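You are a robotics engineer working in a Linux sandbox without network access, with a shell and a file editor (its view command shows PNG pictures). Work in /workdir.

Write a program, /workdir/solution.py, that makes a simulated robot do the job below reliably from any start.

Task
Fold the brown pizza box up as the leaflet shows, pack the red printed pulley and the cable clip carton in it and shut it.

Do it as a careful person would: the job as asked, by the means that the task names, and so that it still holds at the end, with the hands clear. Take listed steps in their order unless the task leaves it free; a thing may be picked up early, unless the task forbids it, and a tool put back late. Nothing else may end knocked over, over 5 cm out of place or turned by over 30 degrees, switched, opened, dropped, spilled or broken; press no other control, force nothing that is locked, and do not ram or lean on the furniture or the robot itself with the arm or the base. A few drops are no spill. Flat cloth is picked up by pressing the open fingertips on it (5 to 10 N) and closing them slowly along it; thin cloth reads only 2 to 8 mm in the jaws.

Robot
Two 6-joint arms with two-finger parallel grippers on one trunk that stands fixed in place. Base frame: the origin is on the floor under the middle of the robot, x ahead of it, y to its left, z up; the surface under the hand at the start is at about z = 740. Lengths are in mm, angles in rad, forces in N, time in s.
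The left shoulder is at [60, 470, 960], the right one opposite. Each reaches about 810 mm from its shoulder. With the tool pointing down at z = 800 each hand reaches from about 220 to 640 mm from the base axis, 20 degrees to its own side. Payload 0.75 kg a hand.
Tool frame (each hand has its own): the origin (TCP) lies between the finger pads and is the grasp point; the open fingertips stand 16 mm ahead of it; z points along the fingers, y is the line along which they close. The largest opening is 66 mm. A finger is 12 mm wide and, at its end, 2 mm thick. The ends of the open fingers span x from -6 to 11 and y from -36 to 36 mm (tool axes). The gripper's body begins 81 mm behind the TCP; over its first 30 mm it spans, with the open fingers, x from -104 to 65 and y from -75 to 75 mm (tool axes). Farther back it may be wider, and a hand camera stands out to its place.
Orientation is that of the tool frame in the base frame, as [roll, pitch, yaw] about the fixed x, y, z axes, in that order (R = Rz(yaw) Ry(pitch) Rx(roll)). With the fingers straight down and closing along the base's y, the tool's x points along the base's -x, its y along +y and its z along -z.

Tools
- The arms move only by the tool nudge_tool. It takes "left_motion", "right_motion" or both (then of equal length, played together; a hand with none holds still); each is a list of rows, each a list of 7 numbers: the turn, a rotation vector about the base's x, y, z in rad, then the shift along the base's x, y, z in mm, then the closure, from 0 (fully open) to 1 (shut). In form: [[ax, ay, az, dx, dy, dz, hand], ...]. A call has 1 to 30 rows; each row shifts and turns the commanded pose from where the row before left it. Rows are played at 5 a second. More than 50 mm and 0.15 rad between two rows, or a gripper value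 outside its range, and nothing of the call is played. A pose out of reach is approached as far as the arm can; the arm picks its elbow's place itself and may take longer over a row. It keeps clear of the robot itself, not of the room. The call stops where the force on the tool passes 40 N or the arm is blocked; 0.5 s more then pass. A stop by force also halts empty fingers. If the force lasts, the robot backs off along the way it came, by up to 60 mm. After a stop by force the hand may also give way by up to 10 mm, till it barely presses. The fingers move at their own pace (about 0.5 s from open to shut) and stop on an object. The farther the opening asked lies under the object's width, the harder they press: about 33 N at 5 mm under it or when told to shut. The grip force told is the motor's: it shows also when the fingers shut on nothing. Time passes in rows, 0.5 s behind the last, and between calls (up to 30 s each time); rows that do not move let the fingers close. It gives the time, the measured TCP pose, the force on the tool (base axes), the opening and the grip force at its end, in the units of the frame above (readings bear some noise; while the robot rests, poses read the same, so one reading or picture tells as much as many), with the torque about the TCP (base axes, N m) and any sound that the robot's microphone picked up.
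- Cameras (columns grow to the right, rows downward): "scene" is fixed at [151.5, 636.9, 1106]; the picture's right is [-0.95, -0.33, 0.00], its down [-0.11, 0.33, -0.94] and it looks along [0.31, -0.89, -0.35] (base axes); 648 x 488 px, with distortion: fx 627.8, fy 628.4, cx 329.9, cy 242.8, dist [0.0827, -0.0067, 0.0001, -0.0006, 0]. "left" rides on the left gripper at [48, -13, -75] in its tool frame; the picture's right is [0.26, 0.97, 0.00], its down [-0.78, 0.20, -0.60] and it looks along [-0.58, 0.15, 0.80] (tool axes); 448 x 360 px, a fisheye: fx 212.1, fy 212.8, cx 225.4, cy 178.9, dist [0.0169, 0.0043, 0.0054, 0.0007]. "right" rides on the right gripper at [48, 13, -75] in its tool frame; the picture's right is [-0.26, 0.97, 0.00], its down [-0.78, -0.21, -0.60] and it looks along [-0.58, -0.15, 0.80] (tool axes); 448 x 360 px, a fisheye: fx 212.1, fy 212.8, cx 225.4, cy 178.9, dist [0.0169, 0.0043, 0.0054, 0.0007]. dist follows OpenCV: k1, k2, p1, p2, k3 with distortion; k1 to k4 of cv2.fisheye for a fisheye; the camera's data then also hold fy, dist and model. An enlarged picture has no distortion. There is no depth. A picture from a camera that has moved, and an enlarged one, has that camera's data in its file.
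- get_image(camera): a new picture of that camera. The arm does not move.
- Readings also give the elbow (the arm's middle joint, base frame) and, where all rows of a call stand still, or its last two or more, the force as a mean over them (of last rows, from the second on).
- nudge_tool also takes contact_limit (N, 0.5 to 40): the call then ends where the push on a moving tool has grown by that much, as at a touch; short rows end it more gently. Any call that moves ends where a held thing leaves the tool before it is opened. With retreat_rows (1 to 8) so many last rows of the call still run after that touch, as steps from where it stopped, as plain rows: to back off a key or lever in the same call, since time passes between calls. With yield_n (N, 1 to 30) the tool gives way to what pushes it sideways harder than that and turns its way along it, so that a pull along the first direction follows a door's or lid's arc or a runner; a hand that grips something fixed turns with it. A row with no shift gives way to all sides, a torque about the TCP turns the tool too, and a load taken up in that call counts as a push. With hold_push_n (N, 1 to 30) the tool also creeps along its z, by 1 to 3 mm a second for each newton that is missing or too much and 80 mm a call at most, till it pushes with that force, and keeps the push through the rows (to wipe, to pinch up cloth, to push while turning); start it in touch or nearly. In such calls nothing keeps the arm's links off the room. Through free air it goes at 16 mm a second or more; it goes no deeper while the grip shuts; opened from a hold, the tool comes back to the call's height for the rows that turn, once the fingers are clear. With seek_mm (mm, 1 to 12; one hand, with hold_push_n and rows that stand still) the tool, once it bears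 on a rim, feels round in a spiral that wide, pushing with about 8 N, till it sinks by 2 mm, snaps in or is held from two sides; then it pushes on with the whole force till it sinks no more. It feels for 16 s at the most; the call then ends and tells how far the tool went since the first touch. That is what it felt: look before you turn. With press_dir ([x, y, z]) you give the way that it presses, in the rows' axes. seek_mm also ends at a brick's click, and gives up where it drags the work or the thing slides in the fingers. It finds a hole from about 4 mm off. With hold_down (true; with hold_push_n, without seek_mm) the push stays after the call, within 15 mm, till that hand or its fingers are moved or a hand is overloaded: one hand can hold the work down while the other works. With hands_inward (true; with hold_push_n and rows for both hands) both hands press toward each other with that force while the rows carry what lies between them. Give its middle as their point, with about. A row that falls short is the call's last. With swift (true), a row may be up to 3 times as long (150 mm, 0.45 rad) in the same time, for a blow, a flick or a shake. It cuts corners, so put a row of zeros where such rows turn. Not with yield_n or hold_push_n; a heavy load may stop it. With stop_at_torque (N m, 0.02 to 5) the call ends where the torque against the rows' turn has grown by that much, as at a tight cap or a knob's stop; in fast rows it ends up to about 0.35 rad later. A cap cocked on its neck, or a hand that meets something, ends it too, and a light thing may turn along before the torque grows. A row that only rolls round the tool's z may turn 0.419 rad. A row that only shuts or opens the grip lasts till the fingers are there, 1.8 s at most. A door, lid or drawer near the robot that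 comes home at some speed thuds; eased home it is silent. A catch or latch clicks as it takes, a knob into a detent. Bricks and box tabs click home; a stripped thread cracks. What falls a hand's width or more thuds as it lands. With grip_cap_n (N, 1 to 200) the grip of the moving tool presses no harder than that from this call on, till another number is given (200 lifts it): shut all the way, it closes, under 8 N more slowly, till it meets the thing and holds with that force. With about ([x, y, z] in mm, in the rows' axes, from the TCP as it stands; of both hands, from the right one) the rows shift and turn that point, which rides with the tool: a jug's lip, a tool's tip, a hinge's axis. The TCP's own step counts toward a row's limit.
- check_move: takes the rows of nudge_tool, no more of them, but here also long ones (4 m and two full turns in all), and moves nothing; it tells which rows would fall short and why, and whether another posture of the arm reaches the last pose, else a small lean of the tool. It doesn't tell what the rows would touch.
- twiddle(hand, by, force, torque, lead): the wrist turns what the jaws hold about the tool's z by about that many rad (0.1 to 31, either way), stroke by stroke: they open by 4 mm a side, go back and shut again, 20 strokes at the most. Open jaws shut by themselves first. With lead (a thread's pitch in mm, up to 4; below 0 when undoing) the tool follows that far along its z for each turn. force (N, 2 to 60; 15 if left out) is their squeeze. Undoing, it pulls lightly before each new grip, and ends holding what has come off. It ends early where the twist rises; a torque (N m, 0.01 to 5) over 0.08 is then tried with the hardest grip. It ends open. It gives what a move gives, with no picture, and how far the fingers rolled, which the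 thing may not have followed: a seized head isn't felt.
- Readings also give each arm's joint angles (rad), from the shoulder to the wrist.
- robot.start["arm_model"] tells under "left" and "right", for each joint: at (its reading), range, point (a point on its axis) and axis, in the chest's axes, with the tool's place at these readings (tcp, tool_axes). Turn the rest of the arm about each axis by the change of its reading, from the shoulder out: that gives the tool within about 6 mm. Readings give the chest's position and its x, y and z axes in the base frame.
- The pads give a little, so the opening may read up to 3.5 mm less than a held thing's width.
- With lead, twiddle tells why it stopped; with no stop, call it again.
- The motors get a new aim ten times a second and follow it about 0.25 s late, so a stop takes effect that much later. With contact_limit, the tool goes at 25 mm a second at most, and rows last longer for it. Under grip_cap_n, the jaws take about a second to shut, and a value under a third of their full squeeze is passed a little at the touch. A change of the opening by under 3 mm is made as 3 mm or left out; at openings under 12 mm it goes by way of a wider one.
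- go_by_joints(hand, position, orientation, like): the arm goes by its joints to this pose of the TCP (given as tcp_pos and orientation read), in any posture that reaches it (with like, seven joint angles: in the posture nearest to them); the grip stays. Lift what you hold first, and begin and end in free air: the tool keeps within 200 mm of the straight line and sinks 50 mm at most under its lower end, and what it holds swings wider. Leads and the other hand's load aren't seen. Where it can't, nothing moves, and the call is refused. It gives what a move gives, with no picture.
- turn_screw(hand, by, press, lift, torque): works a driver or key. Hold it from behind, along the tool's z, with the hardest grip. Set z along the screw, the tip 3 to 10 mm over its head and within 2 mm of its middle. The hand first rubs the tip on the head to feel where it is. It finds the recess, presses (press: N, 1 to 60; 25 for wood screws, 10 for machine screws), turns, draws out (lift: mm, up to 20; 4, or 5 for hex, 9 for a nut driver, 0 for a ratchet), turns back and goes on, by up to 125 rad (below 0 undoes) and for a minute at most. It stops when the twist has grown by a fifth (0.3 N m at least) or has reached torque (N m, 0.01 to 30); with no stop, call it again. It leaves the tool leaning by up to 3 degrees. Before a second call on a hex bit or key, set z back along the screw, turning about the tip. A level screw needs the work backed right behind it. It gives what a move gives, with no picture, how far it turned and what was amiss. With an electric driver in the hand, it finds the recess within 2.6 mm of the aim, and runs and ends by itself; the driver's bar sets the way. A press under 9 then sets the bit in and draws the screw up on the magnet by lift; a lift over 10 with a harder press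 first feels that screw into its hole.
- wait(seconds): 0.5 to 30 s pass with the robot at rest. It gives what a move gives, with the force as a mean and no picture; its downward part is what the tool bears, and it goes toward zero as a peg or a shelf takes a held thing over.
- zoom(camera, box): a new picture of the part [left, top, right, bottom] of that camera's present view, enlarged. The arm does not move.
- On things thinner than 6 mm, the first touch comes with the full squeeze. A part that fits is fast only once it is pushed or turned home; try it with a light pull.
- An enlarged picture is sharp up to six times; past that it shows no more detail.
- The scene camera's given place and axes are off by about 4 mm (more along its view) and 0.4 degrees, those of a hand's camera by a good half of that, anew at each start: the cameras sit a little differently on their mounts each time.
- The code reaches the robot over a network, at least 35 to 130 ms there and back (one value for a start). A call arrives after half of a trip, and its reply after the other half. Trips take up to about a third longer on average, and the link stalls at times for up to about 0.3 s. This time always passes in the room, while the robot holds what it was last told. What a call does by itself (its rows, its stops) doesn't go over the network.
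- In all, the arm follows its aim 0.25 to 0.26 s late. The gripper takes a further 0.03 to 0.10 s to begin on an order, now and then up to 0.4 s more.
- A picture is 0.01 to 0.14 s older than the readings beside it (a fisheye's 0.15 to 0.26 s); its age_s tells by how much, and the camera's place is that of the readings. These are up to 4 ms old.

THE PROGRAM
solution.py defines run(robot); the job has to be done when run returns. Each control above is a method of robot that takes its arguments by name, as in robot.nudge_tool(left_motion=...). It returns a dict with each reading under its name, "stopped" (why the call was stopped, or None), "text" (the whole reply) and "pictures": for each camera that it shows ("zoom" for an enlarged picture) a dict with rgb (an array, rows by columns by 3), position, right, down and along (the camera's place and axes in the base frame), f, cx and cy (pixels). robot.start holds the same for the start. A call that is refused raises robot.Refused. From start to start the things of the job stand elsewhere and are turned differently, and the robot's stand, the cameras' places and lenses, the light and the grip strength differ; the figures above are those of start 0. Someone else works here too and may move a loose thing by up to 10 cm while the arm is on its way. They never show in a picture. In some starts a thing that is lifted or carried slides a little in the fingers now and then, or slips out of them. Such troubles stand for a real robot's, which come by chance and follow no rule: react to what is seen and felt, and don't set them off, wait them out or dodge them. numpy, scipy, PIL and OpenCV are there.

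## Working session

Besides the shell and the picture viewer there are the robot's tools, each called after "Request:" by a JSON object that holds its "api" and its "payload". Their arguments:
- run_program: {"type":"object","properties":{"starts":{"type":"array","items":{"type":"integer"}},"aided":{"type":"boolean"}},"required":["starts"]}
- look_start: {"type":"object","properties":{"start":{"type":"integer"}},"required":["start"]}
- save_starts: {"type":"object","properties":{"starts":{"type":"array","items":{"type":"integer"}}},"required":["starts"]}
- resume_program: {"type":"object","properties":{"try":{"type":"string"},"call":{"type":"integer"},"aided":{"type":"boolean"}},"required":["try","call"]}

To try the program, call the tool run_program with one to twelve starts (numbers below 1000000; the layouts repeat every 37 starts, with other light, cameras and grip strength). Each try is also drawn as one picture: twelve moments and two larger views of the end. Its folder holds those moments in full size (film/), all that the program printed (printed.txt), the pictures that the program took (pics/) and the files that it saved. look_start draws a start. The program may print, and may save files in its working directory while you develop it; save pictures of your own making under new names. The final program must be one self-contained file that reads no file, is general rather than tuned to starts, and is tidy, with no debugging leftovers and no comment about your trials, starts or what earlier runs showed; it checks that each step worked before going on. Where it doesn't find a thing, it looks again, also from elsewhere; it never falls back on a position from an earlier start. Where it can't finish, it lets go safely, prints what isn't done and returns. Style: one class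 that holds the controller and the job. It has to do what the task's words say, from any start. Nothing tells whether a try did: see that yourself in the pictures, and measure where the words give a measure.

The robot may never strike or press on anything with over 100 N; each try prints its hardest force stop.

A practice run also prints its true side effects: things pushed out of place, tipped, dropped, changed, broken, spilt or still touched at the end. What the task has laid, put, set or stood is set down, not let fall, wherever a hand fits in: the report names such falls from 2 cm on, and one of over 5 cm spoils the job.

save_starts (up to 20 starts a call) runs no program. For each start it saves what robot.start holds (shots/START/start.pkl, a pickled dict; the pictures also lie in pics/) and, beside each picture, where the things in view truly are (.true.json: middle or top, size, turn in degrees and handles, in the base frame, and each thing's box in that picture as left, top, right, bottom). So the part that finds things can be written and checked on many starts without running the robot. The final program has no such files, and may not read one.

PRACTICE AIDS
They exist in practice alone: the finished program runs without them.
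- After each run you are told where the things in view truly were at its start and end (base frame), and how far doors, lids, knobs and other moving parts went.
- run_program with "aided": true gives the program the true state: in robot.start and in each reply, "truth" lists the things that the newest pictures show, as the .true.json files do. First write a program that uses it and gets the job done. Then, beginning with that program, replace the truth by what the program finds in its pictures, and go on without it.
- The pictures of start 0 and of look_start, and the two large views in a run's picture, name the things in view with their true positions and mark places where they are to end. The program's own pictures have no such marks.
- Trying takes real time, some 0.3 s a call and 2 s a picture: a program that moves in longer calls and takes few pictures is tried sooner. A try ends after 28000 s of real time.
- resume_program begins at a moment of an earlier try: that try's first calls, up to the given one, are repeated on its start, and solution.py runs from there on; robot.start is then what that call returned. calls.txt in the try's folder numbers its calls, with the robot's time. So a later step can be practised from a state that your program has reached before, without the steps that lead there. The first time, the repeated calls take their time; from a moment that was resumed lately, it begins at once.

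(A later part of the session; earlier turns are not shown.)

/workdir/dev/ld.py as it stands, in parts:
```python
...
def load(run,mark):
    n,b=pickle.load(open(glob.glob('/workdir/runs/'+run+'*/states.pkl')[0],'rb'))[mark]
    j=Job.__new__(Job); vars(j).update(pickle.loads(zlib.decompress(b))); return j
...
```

```bash
cd /workdir/dev; cat p2_motion.py; cat p4_job.py
```

```text
class Job:
    def __init__(self, robot):
        self.robot = robot
        self.reading = robot.start
        self.arms = {hand: self.make_arm(hand) for hand in HANDS}
        self.start_estimate()
        for hand, arm in self.arms.items():
            arm.goal = self.pose(hand)

    # ------------------------------------------------------------------ the arms

    def make_arm(self, hand):
        model, chest = self.reading["arm_model"][hand], np.array(self.reading["chest position"])
        axes = np.array(model["axis"])[JOINTS]
        home = np.array(model["at"])[JOINTS]
        tool = Rotation.from_matrix(np.array(model["tool_axes"]).T).as_matrix()
        return SimpleNamespace(
            home=home, limits=np.array(model["range"])[JOINTS], points=np.array(model["point"])[JOINTS] + chest,
            axes=axes / np.linalg.norm(axes, axis=1)[:, None], tool=frame(tool, np.array(model["tcp"]) + chest),
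            joints=home, command=self.read_pose(hand), goal=None, heading=np.zeros(6), bias=np.zeros(6),
            push=np.zeros(3), width=SPAN)

    def read_pose(self, hand):
        rotation = Rotation.from_euler("xyz", self.reading[hand + "_orientation"]).as_matrix()
        return frame(rotation, self.reading[hand + "_tcp_pos"])

    def read_joints(self, hand):
        return np.array(self.reading[hand + "_joint angles"])[JOINTS]

    def force(self, hand):
        return np.array(self.reading[hand + "_force"])

    def forward(self, hand, joints):
        """The tool's pose and Jacobian at these joint angles."""
        arm, pose, axes, points = self.arms[hand], np.eye(4), [], []
        for axis, point, angle in zip(arm.axes, arm.points, joints - arm.home):
            axes.append(pose[:3, :3] @ axis)
            points.append(carry(pose, point))
            rotation = spin(axis * angle)
            pose = pose @ frame(rotation, point - rotation @ point)
        pose, axes = pose @ arm.tool, np.array(axes)
        return pose, np.vstack([np.cross(axes, pose[:3, 3] - points).T, axes.T])

    def inverse(self, hand, pose, joints):
        """Joint angles for a pose, sought from the given ones; their Jacobian; what is missing in mm."""
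        scale = np.array([1, 1, 1, 200, 200, 200.0])
        for _ in range(30):
            now, jacobian = self.forward(hand, joints)
            error = twist_between(now, pose) * scale
            if np.abs(error).max() < 0.02:
                break
            weighted = jacobian * scale[:, None]
            step = np.linalg.solve(weighted.T @ weighted + 9 * np.eye(6), weighted.T @ error)
            joints = joints + step * min(1, 0.3 / np.abs(step).max())
        return joints, jacobian, np.abs(error).max()

    def pose(self, hand):
        """Where the tool truly is, by its reading and the offsets found for its joints."""
        jacobian = self.forward(hand, self.read_joints(hand))[1]
        return nudged(self.read_pose(hand), jacobian @ self.joint_offsets(hand))

    def tip(self, hand, finger=0):
        """A fingertip (finger -1 or 1), or the point between both, in the box frame."""
        point = TIP + EY * finger * self.reading[hand + "_gripper_width"] / 2
        return carry(np.linalg.inv(self.box_frame()) @ self.pose(hand), point)

    def aim(self, point, rotation, width=0.0, finger=0, stride=45.0, push=(0, 0, 0), base=None):
        """A waypoint that brings a fingertip to a point of the box frame, pushing with a force."""
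        base = self.box_frame() if base is None else base
        position = np.asarray(point, float) - rotation @ (TIP + EY * finger * width / 2)
        return SimpleNamespace(pose=base @ frame(rotation, position), width=width, stride=stride,
                               push=base[:3, :3] @ np.asarray(push, float))

    def shifted(self, hand, shift=(0, 0, 0), width=None, stride=45.0, push=(0, 0, 0)):
        """A waypoint at the hand's present goal, shifted along the box frame's axes."""
        arm, axes = self.arms[hand], self.box_frame()[:3, :3]
        return SimpleNamespace(pose=nudged(arm.goal, np.r_[axes @ shift, 0, 0, 0]), stride=stride,
                               width=arm.width if width is None else width, push=axes @ np.asarray(push, float))

    def command_for(self, hand, jacobian):
        """The command that brings the tool to its goal: it leads each joint by its friction, its sag and the push."""
        arm = self.arms[hand]
        lead = arm.bias + DEAD_BAND * arm.heading - self.joint_offsets(hand) + jacobian[:3].T @ arm.push / STIFFNESS
        return self.forward(hand, arm.joints + lead)[0] @ np.linalg.inv(self.forward(hand, arm.joints)[0]) @ arm.goal

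    def rows_for(self, hand, waypoints):
        """The rows that take a hand through the waypoints."""
        arm, rows = self.arms[hand], []
        for point in waypoints:
            start, start_push, way = arm.goal, arm.push, twist_between(arm.goal, point.pose)
            count = int(max(1, np.ceil(np.linalg.norm(way[:3]) / point.stride - 0.01),
                            np.ceil(np.linalg.norm(way[3:]) / 0.13)))
            for share in np.arange(1, count + 1) / count:
                pose = nudged(start, way * share)
                joints, jacobian, missing = self.inverse(hand, pose, arm.joints)
                if missing > 3 or (joints < arm.limits[:, 0]).any() or (joints > arm.limits[:, 1]).any():
                    raise Trouble(f"the {hand} hand can't reach {pose[:3, 3].round()}")
                arm.heading = np.clip(arm.heading + (joints - arm.joints) / 0.0015, -1, 1)
                arm.joints, arm.goal, arm.push = joints, pose, start_push + (point.push - start_push) * share
                command = self.command_for(hand, jacobian)
                step = twist_between(arm.command, command)
                parts = int(max(1, np.ceil(np.linalg.norm(step[:3]) / 49.5), np.ceil(np.linalg.norm(step[3:]) / 0.148)))
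                rows += [[*(step[3:] / parts), *(step[:3] / parts), 1 - point.width / SPAN]] * parts
                arm.command = command
            arm.width = point.width
        return [[float(value) for value in row] for row in rows]

    def move(self, tracks, free=False, **options):
        """Play waypoints (hand -> list) together. Returns False where the robot ended the move early."""
        saved = {hand: dict(vars(self.arms[hand])) for hand in tracks}
        try:
            rows = {hand: self.rows_for(hand, waypoints) for hand, waypoints in tracks.items()}
        except Trouble:
            for hand in tracks:
                vars(self.arms[hand]).update(saved[hand])
            raise
        count = max(map(len, rows.values()))
        for hand, listed in rows.items():
            listed += [[0.0] * 6 + listed[-1][6:]] * (count - len(listed))
        for first in range(0, count, 30):
            motion = {hand + "_motion": listed[first:first + 30] for hand, listed in rows.items()}
            self.reading = self.robot.nudge_tool(**motion, **options)
            if self.reading["stopped"] or "short by" in self.reading["text"]:
                for hand in tracks:
                    self.start_afresh(hand)
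                return False
        for hand in tracks if free else ():
            self.learn_sag(hand)
        return True

    def start_afresh(self, hand):
        """After a stop the robot's command is the measured pose."""
        arm = self.arms[hand]
        arm.command, arm.goal, arm.joints = self.read_pose(hand), self.pose(hand), self.read_joints(hand)
        arm.heading, arm.push = np.zeros(6), np.zeros(3)

    def take_stock(self, hand):
        """Count the way on from where the tool is, whatever the robot's command has become."""
        arm = self.arms[hand]
        arm.goal, arm.joints = self.pose(hand), self.read_joints(hand)
        arm.command = self.command_for(hand, self.forward(hand, arm.joints)[1])

    def learn_sag(self, hand):
        arm = self.arms[hand]
        jacobian = self.forward(hand, arm.joints)[1] * np.array([1, 1, 1, 200, 200, 200.0])[:, None]
        error = twist_between(self.pose(hand), arm.goal) * [1, 1, 1, 200, 200, 200]
        arm.bias = arm.bias + 0.7 * np.linalg.solve(jacobian.T @ jacobian + 900 * np.eye(6), jacobian.T @ error)

    def lag(self, hand):
        """How far the tool is from its goal, along the box frame's axes."""
        return self.box_frame()[:3, :3].T @ (self.pose(hand)[:3, 3] - self.arms[hand].goal[:3, 3])

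    def touch_down(self, hand, height, push, finger=0):
        """Lower a fingertip onto a surface at about this height of the box frame and keep pushing on it."""
        arm, before, press = self.arms[hand], self.force(hand)[2], (0, 0, -push)
        gap = self.tip(hand, finger)[2] - self.lag(hand)[2] - height
        self.move({hand: [self.shifted(hand, (0, 0, -gap), stride=12), self.shifted(hand, (0, 0, -gap), push=press)]})
        for _ in range(5):
            if self.force(hand)[2] - before > 0.5 * push + 1:
                lag = self.lag(hand)
                if lag[2] > 1.2:
                    self.move({hand: [self.shifted(hand, lag, push=press)]})
                return self.tip(hand, finger)[2]
            self.move({hand: [self.shifted(hand, (0, 0, -2), push=press)]})
        raise Trouble(f"the {hand} hand finds nothing to bear on")

    # ------------------------------------------------------------------ folding

    def hold(self, hand, point, rotation):
        """Press the card onto the table with a shut hand."""
        self.move({hand: [self.aim((*point, z), rotation) for z in (75, 14)]}, free=True)
        self.touch_down(hand, CARD, HOLD)

    def let_go(self, hand):
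        self.move({hand: [self.shifted(hand), self.shifted(hand, (0, 0, 75))]})

    def bend(self, panel, hand, level, rotation, peak):
        """Catch a panel's free edge with one open finger, break its crease and bend it over to the peak angle."""
        holder, (_, crease, axis, outline) = OTHER[hand], PANELS[panel]
        out = np.cross(EZ, axis)
        root = np.array([*crease, 0]) * np.abs(out) + level * np.abs(axis)
        length, finger = (np.array(outline) @ out[:2]).max() - root @ out, np.sign(rotation[:, 1] @ out)
        first = np.radians(self.angle(panel))

        def at(reach, z, inward=0.0, down=0.0, stride=45.0):
            return self.aim(root + reach * out + z * EZ, rotation, SPAN, finger, stride, -inward * out - down * EZ)

        def brace(force):
            return self.shifted(holder, push=force * out - HOLD * EZ)

        edge, ground = length * np.cos(first), max(length * np.sin(first) - 9, 0)
        self.move({hand: [at(edge + 8, 75), at(edge + 8, ground + 14)]}, free=True)
        self.loosen(slice(0, 3), [2, 2, 0.7])
        self.fit_box(self.picture(hand))
        self.move({hand: [at(edge + 5, max(ground, 8))]}, free=True)
        if first < np.radians(25):
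            ground = ground or self.touch_down(hand, 0, 4, finger)
            shares = (0.2, 0.4, 0.7, 1)
            self.move({hand: [at(edge, ground, SHOVE * share, 4) for share in shares],
                       holder: [brace(0.7 * SHOVE * (share - 0.2)) for share in shares]})
            start, lift = self.tip(hand, finger), 0.0
            for share in (0.16, 0.33, 0.5, 0.63, 0.72, 0.78, 0.78):
                height = max(length * (share - np.sin(first)), 0)
                self.move({hand: [at(edge - 0.4 * length * share ** 3, ground + height + lift, SHOVE, 0, 2.5)]})
                moved = self.tip(hand, finger) - start
                lift = np.clip(lift + 0.7 * (height - moved[2]), -6, 12)
                if -moved @ out > edge - 0.4 * length:
                    break
            first = np.radians(100)
        radius = length - 11
        angles = np.linspace(first, np.radians(peak), 7)
        self.move({hand: [at(radius * np.cos(a) + 2.5 * np.sin(a), 1.3 + radius * np.sin(a) - 2.5 * np.cos(a),
                             3 * np.sin(a), -3 * np.cos(a)) for a in angles],
                   holder: [brace(0)]})
        self.move({hand: [self.shifted(hand, 12 * EZ + 12 * out), self.shifted(hand, 45 * EZ + 25 * out)]})

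    def behind(self, panel, point, angle, rotation, depth=0.0, force=0.0, **others):
        """A waypoint at which the shut fingers, reaching this deep behind a panel, hold it at an angle."""
        pose = self.folded(**{panel: angle}, **others)[panel]
        normal = pose[:3, 2]
        corners = [(x, y, -back) for back in (0, depth) for x in (-5 - 0.385 * back, 5 + 0.21 * back)
                   for y in (-1.2 - 0.46 * back, 1.2 + 0.46 * back)]
        return self.aim(carry(pose, (*point, -(corners @ rotation.T @ normal).max())), rotation, push=force * normal)

    def sweep_ear(self, ear, hand, rotation, peak):
        """Push a standing ear inward about its crease."""
        point = np.sign(PANELS[ear][3][0]) * (111, 126)
        start = self.behind(ear, point, self.angle(ear) - 18, rotation, 15)
        self.move({hand: [raised(start, 50), start]}, free=True)
        angles = np.linspace(self.angle(ear) - 10, peak, 14)
        self.move({hand: [self.behind(ear, point, angle, rotation, 15, 1) for angle in angles]})
        self.move({hand: [self.behind(ear, point, peak - 30, rotation, 15), self.shifted(hand, 50 * EZ)]})
```

```bash
cd /workdir/dev; cat p3_vision.py
```

```text
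    # ------------------------------------------------------------------ seeing

    def start_estimate(self):
        self.state = np.zeros(47)
        hand = [0.006, 0.008, 0.008, 0.025, 0.025, 0.06] + [2.5] * 3 + [0.004] * 3
        self.spread = np.diag(np.array([1, 1, 1] + [0.05] * 14 + hand + hand + [1] * 6, float) ** 2)

    def joint_offsets(self, hand):
        return self.state[OFFSETS[hand]]

    def box_frame(self, state=None):
        x, y, yaw = (self.state if state is None else state)[:3]
        return frame(turn(EZ, yaw), (x, y, TABLE))

    def angle(self, panel):
        return self.state[CREASE[panel]]

    def loosen(self, indices, sigmas):
        """Admit that these numbers of the estimate may have changed."""
        indices = np.arange(len(self.state))[indices]
        self.spread[indices, indices] += np.square(sigmas)

    def expect(self, angles, sigma):
        """Take creases to stand at about these angles from now on."""
        for panel, angle in angles.items():
            index = CREASE[panel]
            self.spread[index], self.spread[:, index] = 0, 0
            self.state[index], self.spread[index, index] = angle, sigma ** 2

    def folded(self, state=None, **angles):
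        """For each panel, the transform from the flat blank to its place in the box frame."""
        state, poses = self.state if state is None else state, {"floor": np.eye(4)}
        for name, index in CREASE.items():
            parent, crease, axis, _ = PANELS[name]
            rotation, point = turn(axis, angles.get(name, state[index])), np.array([*crease, CARD / 2])
            poses[name] = poses[parent] @ frame(rotation, point - rotation @ point)
        return poses

    def picture(self, hand):
        """A picture of a hand's camera, with what the fits need of it."""
        shot = self.robot.get_image(camera=hand)["pictures"][hand]
        return self.prepared(hand, shot)

    def prepared(self, hand, shot):
        rgb = shot["rgb"].astype(np.float32) + 4
        bright = rgb.max(2)
        dark = (cv2.GaussianBlur(bright, (0, 0), 1) < 0.36 * np.percentile(bright, 80)).astype(np.uint8)
        dark = cv2.dilate(cv2.morphologyEx(dark, cv2.MORPH_OPEN, np.ones((5, 5))), np.ones((5, 5)))
        axes = Rotation.from_matrix(np.column_stack([shot["right"], shot["down"], shot["along"]])).as_matrix()
        tool = self.read_pose(hand)
        return SimpleNamespace(
            hand=hand, lens=shot, rgb=rgb, tool=tool, mount=np.linalg.inv(tool) @ frame(axes, shot["position"]),
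            jacobian=self.forward(hand, self.read_joints(hand))[1], width=self.reading[hand + "_gripper_width"],
            brown=cv2.GaussianBlur(np.log(rgb[..., 0] / rgb[..., 2]), (0, 0), 0.8),
            light=cv2.GaussianBlur(np.log(rgb.mean(2)), (0, 0), 0.6), usable=(1 - dark).astype(np.float32))

    def camera(self, view, state=None):
        """The camera's true pose in the base frame."""
        state = self.state if state is None else state
        tool = nudged(view.tool, view.jacobian @ state[OFFSETS[view.hand]] + state[PLAY])
        return tool @ nudged(view.mount, state[MOUNT[view.hand]])

    def box_to_camera(self, view, state=None):
        return np.linalg.inv(self.camera(view, state)) @ self.box_frame(state)

    def in_camera(self, view, names, points, state):
        """Points of the flat blank, each on its named panel, in the camera's axes."""
        to_camera, placed = self.box_to_camera(view, state), np.empty_like(points)
        for name, pose in self.folded(state).items():
            placed[names == name] = carry(to_camera @ pose, points[names == name])
        return placed

    def box_mask(self, view, state=None):
        """Where the box shows in the picture, by the estimate."""
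        to_camera, mask = self.box_to_camera(view, state), np.zeros(view.brown.shape, np.uint8)
        for name, pose in self.folded(state).items():
            corners = np.array(PANELS[name][3], float)
            ring = np.concatenate([np.linspace(a, b, 8, endpoint=False) for a, b in zip(corners, np.roll(corners, -1, 0))])
            for height in (0, CARD):
                pixels = project(view.lens, carry(to_camera @ pose, np.c_[ring, np.full(len(ring), height)]))
                cv2.fillPoly(mask, [np.round(pixels * 8).astype(np.int32)], 1, shift=3)
        return mask.astype(np.float32)

    def silhouette(self, view, state):
        """Points of the box's outline against its background: panel, point of the blank, pixel, normal."""
        names = np.concatenate([[name] * len(edges) for name, edges in EDGES.items()])
        points, tangents, outward = np.concatenate(list(EDGES.values())).transpose(1, 0, 2)

        def pixels_of(places):
            return project(view.lens, self.in_camera(view, names, places, state))

        pixels = pixels_of(points)
        normals = (pixels_of(points + tangents) - pixels)[:, ::-1] * (1, -1)
        long_enough = np.linalg.norm(normals, axis=1) > 0.15
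        normals /= np.linalg.norm(normals, axis=1)[:, None] + 1e-9
        mask = self.box_mask(view, state)
        normals *= np.where(sample(mask, (pixels + 5 * normals)[None])[0]
                            > sample(mask, (pixels - 5 * normals)[None])[0], -1, 1)[:, None]
        outer_face = np.sign(((pixels_of(points + EZ) - pixels) * normals).sum(1))
        points = points + np.outer(outer_face, EZ) * CARD / 2
        pixels = pixels_of(points)
        across = pixels[:, None] + normals[:, None] * np.array([-3, 2, 4])[:, None]
        inside, beside, beyond = sample(mask, across).T
        keep = (inside > 0.5) & (beside < 0.1) & (beyond < 0.1) & long_enough & (sample(view.usable, across).min(1) > 0.99)
        return names[keep], points[keep], pixels[keep], normals[keep]

    def fit(self, view, reaches, measure):
        """Refine the estimate on edges that measure(state, reach) finds; returns the share that fits."""
        self.spread[PLAY], self.spread[:, PLAY], self.state[PLAY] = 0, 0, 0
        self.loosen(PLAY, [0.5] * 3 + [0.003] * 3)
        prior, state, knowledge = self.state, self.state.copy(), np.linalg.inv(self.spread)
        steps = np.r_[[0.05] * 17, [1e-4] * 6 + [0.05] * 3 + [1e-4] * 3 + [1e-4] * 6 + [0.05] * 3 + [1e-4] * 3,
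                      [0.05] * 3 + [1e-4] * 3]
        active = np.r_[:17, OFFSETS[view.hand], MOUNT[view.hand], PLAY]
        for reach in reaches:
            residuals, expected = measure(state, reach)
            misfit = residuals(state)
            if len(misfit) < 12:
                return 0.0
            slopes = np.zeros((len(misfit), len(state)))
            for index in active:
                slopes[:, index] = (residuals(state + np.eye(len(state))[index] * steps[index]) - misfit) / steps[index]
            change = np.zeros(len(state))
            for _ in range(5):
                weights = 1 / (1 + ((misfit + slopes @ change) / (reach / 5)) ** 2) / max(1.0, reach / 4) ** 2
                normal = knowledge + slopes.T @ (slopes * weights[:, None])
                change = -np.linalg.solve(normal, slopes.T @ (weights * misfit) + knowledge @ (state - prior))
            state = state + change
        share = np.sum(np.abs(residuals(state)) < 1.2) / expected
        if share > 0.45:
            self.state, self.spread = state, np.linalg.inv(normal)
        return share

    def fit_box(self, view, reach=12):
        def measure(state, reach):
            names, points, pixels, normals = self.silhouette(view, state)
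            if not len(names):
                return lambda _: np.zeros(0), 1
            offsets, clear = strongest_step(view.brown, view.usable, pixels, normals, reach, 0.09, 1.0)
            edges = pixels + normals * offsets[:, None]
            return (lambda trial: ((project(view.lens, self.in_camera(view, names, points, trial)) - edges)
                                   * normals).sum(1)[clear]), len(names)

        self.loosen(OFFSETS[view.hand], [0.001, 0.0015, 0.0015, 0.004, 0.004, 0.006])
        return self.fit(view, [r for r in (28, 20, 12, 8, 5, 3) if r <= reach], measure)

    def fit_fingers(self, view):
        """Find the camera's place on its mount from the outline of the open fingers."""
        back, lines = np.arange(2, 34, 2.0), []
        for sign in (-1, 1):
            half, middle = view.width / 2, (4, sign * (view.width / 2 + 4), -4)
            for x, y, z in ((9 + 0.21 * back, half + 1.2 + 0.46 * back, 16 - back),
                            (-1 - 0.385 * back, half + 0.083 * back, 16 - back),
                            (np.arange(1.0, 8), np.full(7, half), np.full(7, 16))):
                line = np.c_[x, sign * y, z]
                lines.append(np.stack([line, line + (line[1] - line[0]), np.tile(middle, (len(line), 1))]))
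        lines = np.concatenate(lines, 1)

        def pixels_of(points, state):
            return project(view.lens, carry(np.linalg.inv(nudged(view.mount, state[MOUNT[view.hand]])), points))

        def measure(state, reach):
            pixels, ahead, inside = pixels_of(lines, state)
            normals = (ahead - pixels)[:, ::-1] * (1, -1)
            normals *= (np.sign(((pixels - inside) * normals).sum(1)) / np.linalg.norm(normals, axis=1))[:, None]
            level = cv2.GaussianBlur(view.rgb.mean(2), (0, 0), 0.6) / np.percentile(view.rgb.mean(2), 80)
            offsets, clear = strongest_step(-level, np.ones_like(level), pixels, normals, reach, 0.15)
            edges = pixels + normals * offsets[:, None]
            return (lambda trial: ((pixels_of(lines[0], trial) - edges) * normals).sum(1)[clear]), len(pixels)

        return self.fit(view, (12, 8, 5, 3), measure)

    def from_above(self, view, image, height, low, high, cell):
        """An image laid out on a level plane: rows run along the base's x, columns along its y."""
        x, y = np.meshgrid(np.arange(low[0], high[0], cell), np.arange(low[1], high[1], cell), indexing="ij")
        plane = np.stack([x, y, np.full(x.shape, TABLE + height)], -1)
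        return sample(image, project(view.lens, carry(np.linalg.inv(self.camera(view)), plane)))

    def find_blank(self, view):
        """Search the table for the flat blank, then fit it; returns the share of its outline that fits."""
        low, high, cell, half = np.array([-250, -750]), np.array([1000, 850]), 5, 76
        brown = self.from_above(view, view.brown, CARD, low, high, cell)
        seen = self.from_above(view, view.usable, CARD, low, high, cell) > 0.99
        table, card = np.percentile(brown[90:180, 90:220][seen[90:180, 90:220]], [20, 85])
        evidence = ((np.clip((brown - table) / (card - table), 0, 1) - 0.5) * seen * (brown < 2 * card - table))
        best = -np.inf
        for yaw in range(-180, 180, 4):
            shape = np.zeros((2 * half + 1, 2 * half + 1), np.uint8)
            for panel in PANELS.values():
                corners = np.array(panel[3]) @ turn(EZ, yaw)[:2, :2].T / cell + half
                cv2.fillPoly(shape, [np.round(corners[:, ::-1]).astype(np.int32)], 1)
            template = 2.0 * shape - cv2.dilate(shape, np.ones((11, 11)))
            scores = cv2.matchTemplate(evidence.astype(np.float32), template.astype(np.float32), cv2.TM_CCORR)
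            if scores.max() > best:
                best = scores.max()
                self.state[:3] = [*(low + (np.array(np.unravel_index(scores.argmax(), scores.shape)) + half) * cell), yaw]
        self.loosen(slice(0, 3), [40, 40, 10])
        return self.fit_box(view, 20)
```

```bash
cd /workdir/dev; cat harness.py mk.py e10.py col.py ld.py; cat ../lg ../lgs
```

```text
import pickle, time, base64, traceback, zlib
np.set_printoptions(precision=1,suppress=True,linewidth=200)
SHORT={'right side':'nS','left side':'fS','right front ear':'nFE','left front ear':'fFE','right back ear':'nBE','left back ear':'fBE','front wall':'FW','wall top':'WT','inner wall':'IW','back wall':'BW','lid':'LID','right lid wing':'nW','left lid wing':'fW','lid flap':'FL'}
class Watchdog(BaseException): pass
class Proxy:
    def __init__(s,robot,calls,limit,simlimit):
        s._r=robot; s.start=robot.start; s.Refused=robot.Refused; s.n=calls; s.n0=calls; s.limit=limit; s.simlimit=simlimit; s.t0=robot.start.get('t',0); s.t=s.t0
        s.out=open('log.txt','w'); s.truth={}; s.pics=[]; s.note(robot.start); s.job=None; s.states={}; s.raw=[]
    def note(s,r):
        s.fresh=set()
        for t in r.get('truth') or []: s.truth[t['name']]=t; s.fresh.add(t['name'])
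    def tr(s):
        b=s.truth.get('brown pizza box')
        if not b: return ''
        return 'box[%d %d %d] %.0f%s '%(*b['centre'],(b['yaw'])%360-180,' t%s'%b['tilt'] if b.get('tilt') else '')+' '.join('%s=%.1f'%(v,s.truth['brown pizza box '+k]['now']) for k,v in SHORT.items() if 'brown pizza box '+k in s.fresh and abs(s.truth['brown pizza box '+k]['now'])>0.45)
    def log(s,*a):
        print(*a,file=s.out); s.out.flush()
    def __getattr__(s,name):
        def call(**kw):
            s.n+=1
            if s.n-s.n0>s.limit or s.t-s.t0>s.simlimit: raise Watchdog('limit')
            j=s.job
            r=getattr(s._r,name)(**kw); s.note(r); s.t=r.get('t',s.t)
            if name in('get_image','zoom') and j is not None:
                s.pics.append(dict(n=s.n,cam=kw['camera'],pic=list(r['pictures'].values())[0],truth=r.get('truth'),state=s.dump()))
                s.log('#%d pic %s'%(s.n,kw['camera']),s.tr())
            elif 't' in r and j is not None:
                old=j.reading; j.reading=r
                s.raw.append((s.n,{k:v for k,v in r.items() if k!='pictures'},{h:a.command.copy() for h,a in j.arms.items()}))
                ex=[l for l in r['text'].split('\n') if not l.startswith(('t:','left_','right_','chest','left joints','right joints','stops so far'))]
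                s.log('#%d %.0fs'%(s.n,s.t),*['%s tip%s lag%s F%s w%.0f'%(h[0].upper(),j.tip(h),j.lag(h),j.box_frame()[:3,:3].T@j.force(h),r[h+'_gripper_width']) for h in HANDS if h+'_motion' in kw or name=='wait'],s.tr(),*[('!! '+e[:200]) for e in ex])
                j.reading=old
            return r
        return call
    def dump(s):
        d={k:v for k,v in vars(s.job).items() if k!='robot' and not callable(v)}
        d['reading']={k:v for k,v in d['reading'].items() if k not in('pictures','truth')}
        return zlib.compress(pickle.dumps(d))
    def mark(s,name):
        s.states[name]=(s.n,s.dump()); s.log('== mark',name,'call',s.n); pickle.dump(s.states,open('states.pkl','wb'))
def run(robot):
    P=Proxy(robot,RESUME[0] if RESUME else 0,CALL_LIMIT,SIM_LIMIT)
    if RESUME:
        j=Job.__new__(Job); vars(j).update(pickle.loads(zlib.decompress(base64.b64decode(RESUME[1])))); j.robot=P
    else: j=Job(P)
    P.job=j
    try: experiment(j,P)
    except BaseException as e:
        P.log(traceback.format_exc()[-900:]); print('EXC',repr(e)[:200])
    pickle.dump(P.pics,open('pics.pkl','wb')); pickle.dump(P.raw,open('raw.pkl','wb'))
import os,re
START=int(re.search(r'start(\d+)',os.getcwd()).group(1)) if re.search(r'start(\d+)',os.getcwd()) else 0
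def look(j,P,h,reach=12):
    v=j.picture(h); sh=j.fit_box(v,reach)
    P.log('  fit',h,round(sh,2),j.state[:3],' '.join('%s=%.0f'%(k,j.angle(k)) for k in CREASE if abs(j.angle(k))>1),'dq',(j.joint_offsets(h)*1000).round())
    return sh
def ang(P,n): return P.truth['brown pizza box '+{v:k for k,v in SHORT.items()}[n]]['now']

NAMES={'nS':'near wall','fS':'far wall','nFE':'near front ear','fFE':'far front ear','nBE':'near back ear','fBE':'far back ear','FW':'front','WT':'rim','IW':'inner','BW':'back','LID':'lid','nW':'near wing','fW':'far wing','FL':'flap'}
def opening(j,P):
    for h in HANDS: j.fit_fingers(j.prepared(h,j.reading['pictures'][h]))
    W=frame(position=(0,0,TABLE))
    j.move({'left':[j.aim((380,170,230),attitude(-90,0,5),66,base=W)],'right':[j.aim((380,-150,230),attitude(0,0,-15),66,base=W)]},free=True)
    j.find_blank(j.picture('left')); look(j,P,'right',28)
def cheat(j,P,h,sig=(3,3,1)):
    v=j.picture(h)
    j.expect({n:ang(P,k) for k,n in NAMES.items() if 'brown pizza box '+{v:k for k,v in SHORT.items()}[k] in P.truth},1.5); j.loosen(slice(0,3),sig)
    sh=j.fit_box(v,12); P.log('  fit',h,round(sh,2),j.state[:3])
#!/usr/bin/env python3
# usage: mk.py experiment.py [run_folder mark]
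import sys,pickle,base64,os
d='/workdir/dev/'
parts=['p1_head.py','p2_motion.py','p3_vision.py' if os.path.exists(d+'p3_vision.py') else 'p3_stub.py']+(['p4_job.py'] if os.path.exists(d+'p4_job.py') else [])
src=''.join(open(d+p).read() for p in parts)
res=None
if len(sys.argv)>2:
    import glob
    f=glob.glob('/workdir/runs/'+sys.argv[2]+'*/states.pkl')[0]
    n,b=pickle.load(open(f,'rb'))[sys.argv[3]]; res=(n,base64.b64encode(b).decode()); print('resume',f.split('/')[-2],'call',n)
src+='\nRESUME=%r\nCALL_LIMIT=400\nSIM_LIMIT=700\n'%(res,)+open(d+'harness.py').read()+open(d+sys.argv[1]).read()
compile(src,'s','exec'); open('/workdir/solution.py','w').write(src)
CALL_LIMIT=150; SIM_LIMIT=260
def experiment(j,P):
    opening(j,P)
    B=attitude(-90,0,-40)
    j.move({'right':[j.aim((5,-20,70),B,66)],'left':[j.aim((100,50,90),attitude(-82,8,28),66,1)]},free=True)
    look(j,P,'left'); look(j,P,'right')
    j.hold('right',(-15,10),B)
    j.bend('far wall','left',25,attitude(-82,8,28),142)
    j.let_go('right')
    cheat(j,P,'left')
    j.hold('right',(15,10),B)
    j.bend('near wall','left',25,attitude(-98,-8,18),142)
    j.move({'left':[j.aim((0,70,130),attitude(-90,0,15),0)]},free=True)
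    cheat(j,P,'left')
    P.mark('walls')
    for ear in ('near front ear','far front ear'):
        j.sweep_ear(ear,'left',attitude(-90,0,22),155)
        j.move({'left':[j.aim((0,70,130),attitude(-90,0,15),66)]},free=True)
        cheat(j,P,'left')
    P.mark('ears')
from ld import *
from scipy.spatial import cKDTree
def boxpts(lo,hi,s=6):
    g=np.stack(np.meshgrid(*[np.linspace(a,b,max(2,int((b-a)/s)+1)) for a,b in zip(lo,hi)],indexing='ij'),-1).reshape(-1,3)
    return g[((g==lo)|(g==hi)).any(1)]
def hand_parts(hand,w):
    f=[]
    for s in(-1,1):
        for b in np.arange(0,94,2.):
            x0=-1-.385*min(b,68); x1=9+.21*min(b,52)+(.6*(min(b,66)-52) if b>52 else 0); y0=w/2+.083*min(b,50); y1=w/2+1.2+.46*min(b,50)
            for x in np.linspace(x0,x1,5): f+=[(x,s*y0,16-b),(x,s*y1,16-b)]
            for x in (x0,x1): f+=[(x,s*(y0+y1)/2,16-b)]
    cy=-13 if hand=='left' else 13
    body=[(36*np.cos(a),36*np.sin(a),z) for a in np.arange(0,6.28,.2) for z in np.arange(-235,-100,6.)]
    return dict(finger=np.array(f),rail=boxpts((-32,-75,-102),(30,75,-77)),cam=boxpts((34,cy-14,-95),(65,cy+14,-66)),bracket=boxpts((-110,-25,-152),(-30,25,-103)),body=np.array(body))
def placed(j,hand,wp):
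    q,J,miss=j.inverse(hand,wp.pose,wp.__dict__.get('q',seed(j,hand,wp.pose)))
    parts={k:carry(wp.pose,v) for k,v in hand_parts(hand,wp.width).items()}
    arm=j.arms[hand]; pose=np.eye(4); pts=[]
    for axis,point,a in zip(arm.axes,arm.points,q-arm.home):
        pts.append(carry(pose,point)); R=spin(axis*a); pose=pose@frame(R,point-R@point)
    e,wr=pts[2],carry(wp.pose,(0,0,-200)); d=unit(wr-e); u=unit(np.cross(d,EZ)); v=np.cross(d,u)
    parts['forearm']=np.array([e+(wr-e)*t+38*(u*np.cos(a)+v*np.sin(a)) for t in np.linspace(0,1,40) for a in np.arange(0,6.28,.3)])
    return parts,q,miss
def seed(j,hand,pose):
    arm=j.arms[hand]; q=arm.home.copy(); start=j.forward(hand,q)[0]; way=twist_between(start,pose)
    for s in np.linspace(.1,1,10): q=j.inverse(hand,nudged(start,way*s),q)[0]
    return q
def gap(A,B):
    best=(1e9,)
    for ka,a in A.items():
        t=cKDTree(a)
        for kb,b in B.items():
            d=t.query(b)[0].min()
            if d<best[0]: best=(round(d),ka,kb)
    return best
def card(j,**ang):
    out={}
    for n,p in j.folded(**{k.replace('_',' '):v for k,v in ang.items()}).items():
        o=np.array(PANELS[n][3],np.float32); g=np.stack(np.meshgrid(np.arange(o[:,0].min(),o[:,0].max()+.1,3),np.arange(o[:,1].min(),o[:,1].max()+.1,3)),-1).reshape(-1,2)
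        g=np.array([q for q in g if cv2.pointPolygonTest(o,(float(q[0]),float(q[1])),False)>=0]+list(np.concatenate([np.linspace(a,b,40) for a,b in zip(o,np.roll(o,-1,0))])))
        out[n]=carry(j.box_frame()@p,np.c_[g,np.full(len(g),1.3)])
    return out
def fresh(x=395,y=40,th=0):
    class R: start=pickle.load(open('/workdir/shots/2/start.pkl','rb'))
    j=Job(R); j.state[:3]=x,y,th; return j
def report(j,L=None,R=None,tag='',**ang):
    P={};s=tag
    for h,wp in(('left',L),('right',R)):
        if wp is None: continue
        P[h],q,miss=placed(j,h,wp); lim=j.arms[h].limits
        reach=np.linalg.norm(carry(wp.pose,(0,0,-200))-(60,470*(1 if h=='left' else -1),960))
        low={k:v for k,v in P[h].items() if k!='finger'}
        s+=' | %s q%s%s reach %.0f minx %.0f z %.0f'%(h[0],q.round(1),' LIM' if ((q<lim[:,0])|(q>lim[:,1])).any() else '',reach,min(v[:,0].min() for v in low.values()),min(v[:,2].min() for v in low.values())-TABLE)+(' MISS%.0f'%miss if miss>1 else '')
        if ang: s+=' card%s'%(gap(low,card(j,**ang)),)
    if len(P)==2: s+=' | hands %s'%(gap(P['left'],P['right']),)
    print(s.replace("'",""))
import pickle,zlib,glob,numpy as np
src=''.join(open('/workdir/dev/'+p).read() for p in ['p1_head.py','p2_motion.py','p3_vision.py']+(['p4_job.py'] if glob.glob('/workdir/dev/p4_job.py') else []))
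exec(src)
np.set_printoptions(precision=2,suppress=True,linewidth=200)
def load(run,mark):
    n,b=pickle.load(open(glob.glob('/workdir/runs/'+run+'*/states.pkl')[0],'rb'))[mark]
    j=Job.__new__(Job); vars(j).update(pickle.loads(zlib.decompress(b))); return j
def pics(run):
    out=[]
    for p in pickle.load(open(glob.glob('/workdir/runs/'+run+'*/pics.pkl')[0],'rb')):
        j=Job.__new__(Job); vars(j).update(pickle.loads(zlib.decompress(p['state']))); p['job']=j; out.append(p)
    return out
#!/bin/bash
f=$(ls -d /workdir/runs/${1}* | tail -1); date +%T; echo $f; sed 's/\. / /g; s/  */ /g; s/\[ /[/g; s/ \]/]/g; s/\.0\([],]\)/\1/g' $f/log.txt | cut -c1-${W:-330}
#!/bin/bash
# last N lines of all logs of a run
for f in /workdir/runs/${1}*; do echo $f; sed 's/\. / /g; s/  */ /g; s/\[ /[/g; s/ \]/]/g; s/\.0\([],]\)/\1/g' $f/log.txt | tail -n ${2:-12} | cut -c1-${W:-260}; done; date +%T
```

```bash
cd /workdir; W=230 ./lg 025; ls runs | tail -8; ls runs/025*
```

```text
06:23:05
/workdir/runs/025_start2
#1 3s L tip[379.2 170.3 226.6] lag[-0.4 0.3 -3.4] F[-3.4 3 -0.8] w66 R tip[379.8 -149.8 226.3] lag[-0.2 0.5 -3.6] F[-3.5 -3 -1.1] w66 box[416 74 741] 0 
#2 pic left box[416 74 741] 0 
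#3 pic right box[416 74 741] 0 
 fit right 1.0 [415 69.6 0.3] dq [4 3 -1 -46 30 36.]
#4 7s L tip[68 50.5 93.8] lag[0.4 2.4 -2.4] F[-5.1 3.3 0.9] w66 R tip[4.1 -26.2 65.5] lag[-0.6 -5.9 -4.1] F[-3.2 -3.6 1.8] w66 box[416 74 741] 0 
#5 pic left box[416 74 741] 0 
 fit left 0.99 [415.4 69.4 0.1] dq [4 0 -5 9 -6 -47.]
#6 pic right box[416 74 741] 0 
 fit right 0.99 [415.1 69.7 0.1] dq [1 3 1 -44 31 37.]
#7 9s R tip[-16.2 8.6 12.8] lag[-1.1 -1.3 -1.1] F[-3.9 -3.9 2] w0 box[416 74 741] 0 
#8 10s R tip[-13.2 11.9 6.2] lag[1.8 1.8 3.4] F[-8.6 -11.1 32.1] w0 box[417 76 741] 0 
#9 11s R tip[-13.1 11.8 6.3] lag[0 -0 0.1] F[-7.4 -9.8 27.9] w0 box[417 76 741] 0 
#10 13s L tip[102.7 23.1 18.1] lag[-3.3 -0 -2.1] F[1 0.4 1.6] w66 box[417 76 741] 0 
#11 pic left box[417 76 741] 0 
#12 14s L tip[100 22.9 11.6] lag[-3 -0.3 -2.6] F[-3.5 1.8 1.6] w66 box[417 76 741] 0 
#13 15s L tip[103.3 22.3 9.4] lag[0.1 -0.7 2.9] F[-8.5 5.8 11.3] w64 box[417 76 741] 0 
#14 16s L tip[104.4 21.7 12.2] lag[1.1 -0.7 2.8] F[-6 3.2 0.7] w66 box[417 76 741] 0 
#15 17s L tip[97.7 22.9 9.3] lag[-0.5 -0.2 -3.1] F[23.3 0.4 -0.9] w66 R tip[-14.5 10.9 6.3] lag[0.4 -0.6 0.2] F[-17.8 -5.6 29.6] w0 box[417 76 741] 0 
#16 18s L tip[96.8 23.2 17.4] lag[-1.3 0.1 -2.8] F[22.7 0.8 -2.5] w66 box[417 76 741] 0 fS=9.6
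#17 20s L tip[95.3 23.1 25.4] lag[-2 0 -3.] F[22.1 0.3 -2.2] w66 box[417 76 741] 0 fS=19.1
#18 21s L tip[92.1 23 33.7] lag[-3.4 -0.2 -3.3] F[18.3 3.1 -0.5] w66 box[417 76 741] 0 fS=29.6
#19 23s L tip[53.1 -9.8 35.8] lag[-39.2 -33.3 -8.1] F[0.9 0.9 1.2] w66 box[421 75 741] 0 fS=8.9 !! stopped in row 3 (right hand): the force on the tool passed its limit at 41 N (the readings are from after the stop) (hand on the o
#20 25s L tip[17.6 17.3 32.7] lag[-3.3 -6 -0.1] F[5.6 -3.4 -2.3] w66 R tip[-64.7 42.3 7.5] lag[-48.4 30.8 1.4] F[-1.5 -3.8 3.1] w0 box[412 83 741] 1 fS=8.9
#21 26s L tip[49.7 21.6 80.6] lag[3.6 -1.5 2.8] F[0.7 -0.3 -2.4] w66 box[412 83 741] 1 fS=8.9
#22 27s R tip[-50.7 62.3 117.4] lag[-34.9 50.2 35.4] F[0.9 1.6 -2.7] w0 box[412 83 741] 1 fS=8.9
#23 pic left box[412 83 741] 1 fS=8.9
 fit left 0.99 [412.9 74.2 0.7]
#24 29s R tip[-18.9 59.7 58.2] lag[-33.1 49.1 43.2] F[-3.2 -4.4 1.8] w0 box[412 83 741] 1 fS=8.9
#25 31s R tip[2.4 18.3 6.4] lag[-12.4 8.2 4.6] F[6.1 4.9 18.3] w0 box[412 83 741] 1 fS=8.9
#26 31s R tip[-0.3 16 6.8] lag[-2.8 -2.2 0.5] F[8.4 4.5 11.6] w0 box[410 81 741] 1 fS=8.9
#27 33s L tip[-105 15 32.] lag[0.7 -6.7 12.1] F[0.1 -1.1 2] w66 box[409 81 741] 1 fS=8.9
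#28 pic left box[409 81 741] 1 fS=8.9
#29 34s L tip[-101.9 20.5 17] lag[1.1 -1.5 3.2] F[0.7 -1.1 3.5] w66 box[409 81 741] 1 fS=8.9
#30 35s L tip[-102.4 21.5 8.6] lag[0.7 -0.5 2.6] F[-2.6 3 18.3] w66 box[409 81 741] 1 fS=8.9
#31 36s L tip[-103.2 22.8 8.2] lag[-0.7 1.2 -0.4] F[-1.1 1.3 -1.4] w66 box[409 81 741] 1 fS=8.9
#32 38s L tip[-88.8 28.3 8.1] lag[9.3 6.2 -0.1] F[-18.7 2.9 0.9] w66 R tip[-10 21.6 6.8] lag[-15.1 6.3 0.7] F[5.2 -12.8 21.5] w1 box[417 82 741] 0 nS=1.5 fS=9.0 nBE=0.6
#33 39s L tip[-79.9 34.1 12.7] lag[18.1 11.8 -2.5] F[-13.8 -0.5 -6.4] w66 box[425 84 741] -2 nS=6.6 fS=9.0 nBE=0.7
#34 41s L tip[-75.4 35.7 22.5] lag[22 13.5 -3] F[-12.5 -0.2 -5.3] w66 box[427 85 741] -2 nS=18.6 fS=9.0 nBE=0.7
#35 42s L tip[-68.5 35.5 37.5] lag[26.9 13.4 2.7] F[-11.4 1.2 -1.4] w66 box[427 85 741] -2 nS=37.4 fS=9.0 nBE=0.7
#36 43s L tip[-59.7 38 42.9] lag[33.1 15.9 5.3] F[-8 -1.1 -0.8] w66 box[427 85 741] -2 nS=52.4 fS=9.0 nBE=0.7
#37 44s L tip[-51.8 38.3 46.6] lag[38.4 16.3 7.2] F[-6.4 -0.4 -1.2] w66 box[427 85 741] -2 nS=62.6 fS=9.0 nBE=0.7
#38 47s L tip[-28.1 21 28.2] lag[-7 -1.2 -4.1] F[-10.1 5.8 5.2] w66 R tip[-19.1 24.7 6.5] lag[-24.1 9.3 0.4] F[2.2 3.5 12.4] w0 box[434 80 741] -2 nS=81.7 fS=9.0 nBE=0.7
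#39 48s L tip[-43.5 22.2 75] lag[2.3 0.1 -2.4] F[4.2 -3.3 -2.9] w66 box[434 80 741] -2 nS=39.4 fS=9.0 nBE=0.7
#40 49s L tip[2.3 69.2 125.3] lag[2.3 -0.8 -4.7] F[-0.2 0 -1.7] w0 box[434 80 741] -2 nS=39.4 fS=9.0 nBE=0.7
#41 pic left box[434 80 741] -2 nS=39.4 fS=9.0 nBE=0.7
 fit left 0.0 [409.7 76.9 0.7]
== mark walls call 41
#42 51s L tip[-122.8 118.3 3.2] lag[0.5 -0.3 6.6] F[-1 1.2 1.9] w0 box[434 80 741] -2 nS=39.4 fS=9.0 nBE=0.7
#43 54s L tip[-94.5 44.2 34.6] lag[-3 -1.5 -1.3] F[-3.1 3.6 1.4] w0 box[434 80 741] -2 nS=36.5 fS=9.0 nBE=0.7
#44 55s L tip[-93.7 42.6 84.2] lag[-2.3 -3.1 -1.6] F[-0.1 -0.8 -2.8] w0 box[434 80 741] -2 nS=36.3 fS=9.0 nBE=0.7
#45 56s L tip[-2.6 67.4 126.7] lag[-2.3 -2.4 -3.3] F[-3.9 3.5 0.1] w66 box[434 80 741] -2 nS=36.3 fS=9.0 nBE=0.7
#46 pic left box[434 80 741] -2 nS=36.3 fS=9.0 nBE=0.7
 fit left 0.44 [409.7 76.9 0.7]
#47 59s L tip[119 113.5 4.2] lag[3.5 -4.4 28.2] F[-1 1.2 5] w0 box[435 78 741] -3 nS=36.3 fS=5.2 nBE=0.7 WT=1.4 !! stopped in row 6 (left hand): the force on the tool passed its limit at 40 N (the readings are from after the stop)
#48 62s L tip[107.4 46.5 18.4] lag[-0.3 1.2 -6.9] F[-5.8 2.8 2.5] w0 box[433 84 741] 0 nS=36.3 fS=8.3 fFE=-0.5 nBE=0.7 WT=1.2
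#49 63s L tip[108 47.2 63.8] lag[0.5 1.7 -11.5] F[0.3 -0.2 -2] w0 box[433 84 741] 0 nS=36.3 fS=8.3 fFE=-0.5 nBE=0.7 WT=1.2
#50 64s L tip[3.4 69 126.4] lag[3.4 -1.1 -3.6] F[4.7 -3.7 -0.5] w66 box[433 84 741] 0 nS=36.3 fS=8.3 fFE=-0.5 nBE=0.7 WT=1.2
#51 pic left box[433 84 741] 0 nS=36.3 fS=8.3 fFE=-0.5 nBE=0.7 WT=1.2
 fit left 0.89 [425.2 81.9 -0.3]
== mark ears call 51
021_start76
022_start2
022_start39
022_start76
023_start2
023_start39
024_start2
025_start2
calls.txt
film
film.png
log.txt
pics
pics.pkl
printed.txt
raw.pkl
solution.py
states.pkl
```

View /workdir/start0/pics/000_scene.png

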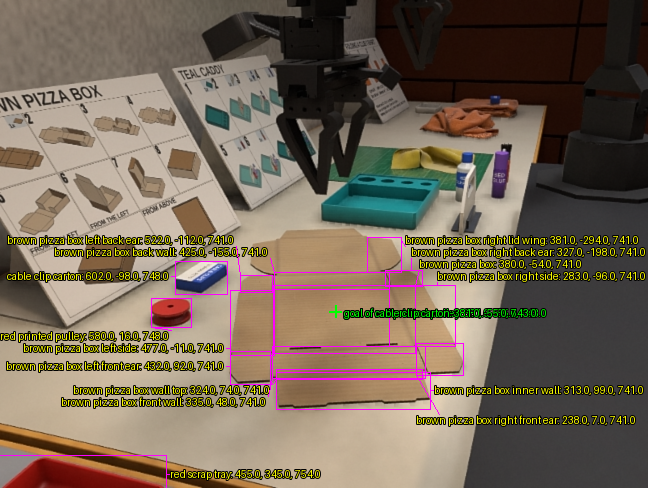

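```bash
cd /workdir; python3 - <<'E'
import pickle,glob,re
seen={}
for f in sorted(glob.glob('runs/*/raw.pkl')):
    for n,r,c in pickle.load(open(f,'rb')):
        for l in r['text'].split('\n'):
            if not l.startswith(('t:','left_','right_','chest','left joints','right joints')):
                k=re.sub(r'[-\d.]+','#',l)
                if k not in seen: seen[k]=(f,n,l,r['stopped'])
for v in seen.values(): print(v[0][5:20],v[1],v[2][:600],'|',str(v[3])[:60])
E
cat runs/025_start2/printed.txt
```

```text
021_start113/ra 19 stops so far: 1, the hardest at 42 N | stopped in row 5 (left hand): the force on the tool passed i
021_start113/ra 19 stopped in row 5 (left hand): the force on the tool passed its limit at 42 N (the readings are from after the stop); the commanded pose is now the measured one | stopped in row 5 (left hand): the force on the tool passed i
022_start2/raw. 15 left hand out of reach, approached as far as the arm can: row 4 (row 4: the arm would meet the other arm; short by 12.0 mm and 0.017 rad) | None
022_start2/raw. 15 right hand out of reach, approached as far as the arm can: row 4 (row 4: the arm would meet the other arm; short by 7.0 mm and 0.017 rad) | None
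022_start2/raw. 18 stopped in row 3 (right hand): the force on the tool passed its limit at 44 N (the readings are from after the stop); the commanded pose is now the measured one | stopped in row 3 (right hand): the force on the tool passed 
022_start2/raw. 42 stopped in row 4 (left hand): the arm was blocked (hand on something outside); the commanded pose is now the measured one | stopped in row 4 (left hand): the arm was blocked (hand on s
025_start2/raw. 19 stopped in row 3 (right hand): the force on the tool passed its limit at 41 N (the readings are from after the stop) (hand on the other arm); the commanded pose is now the measured one | stopped in row 3 (right hand): the force on the tool passed 
```

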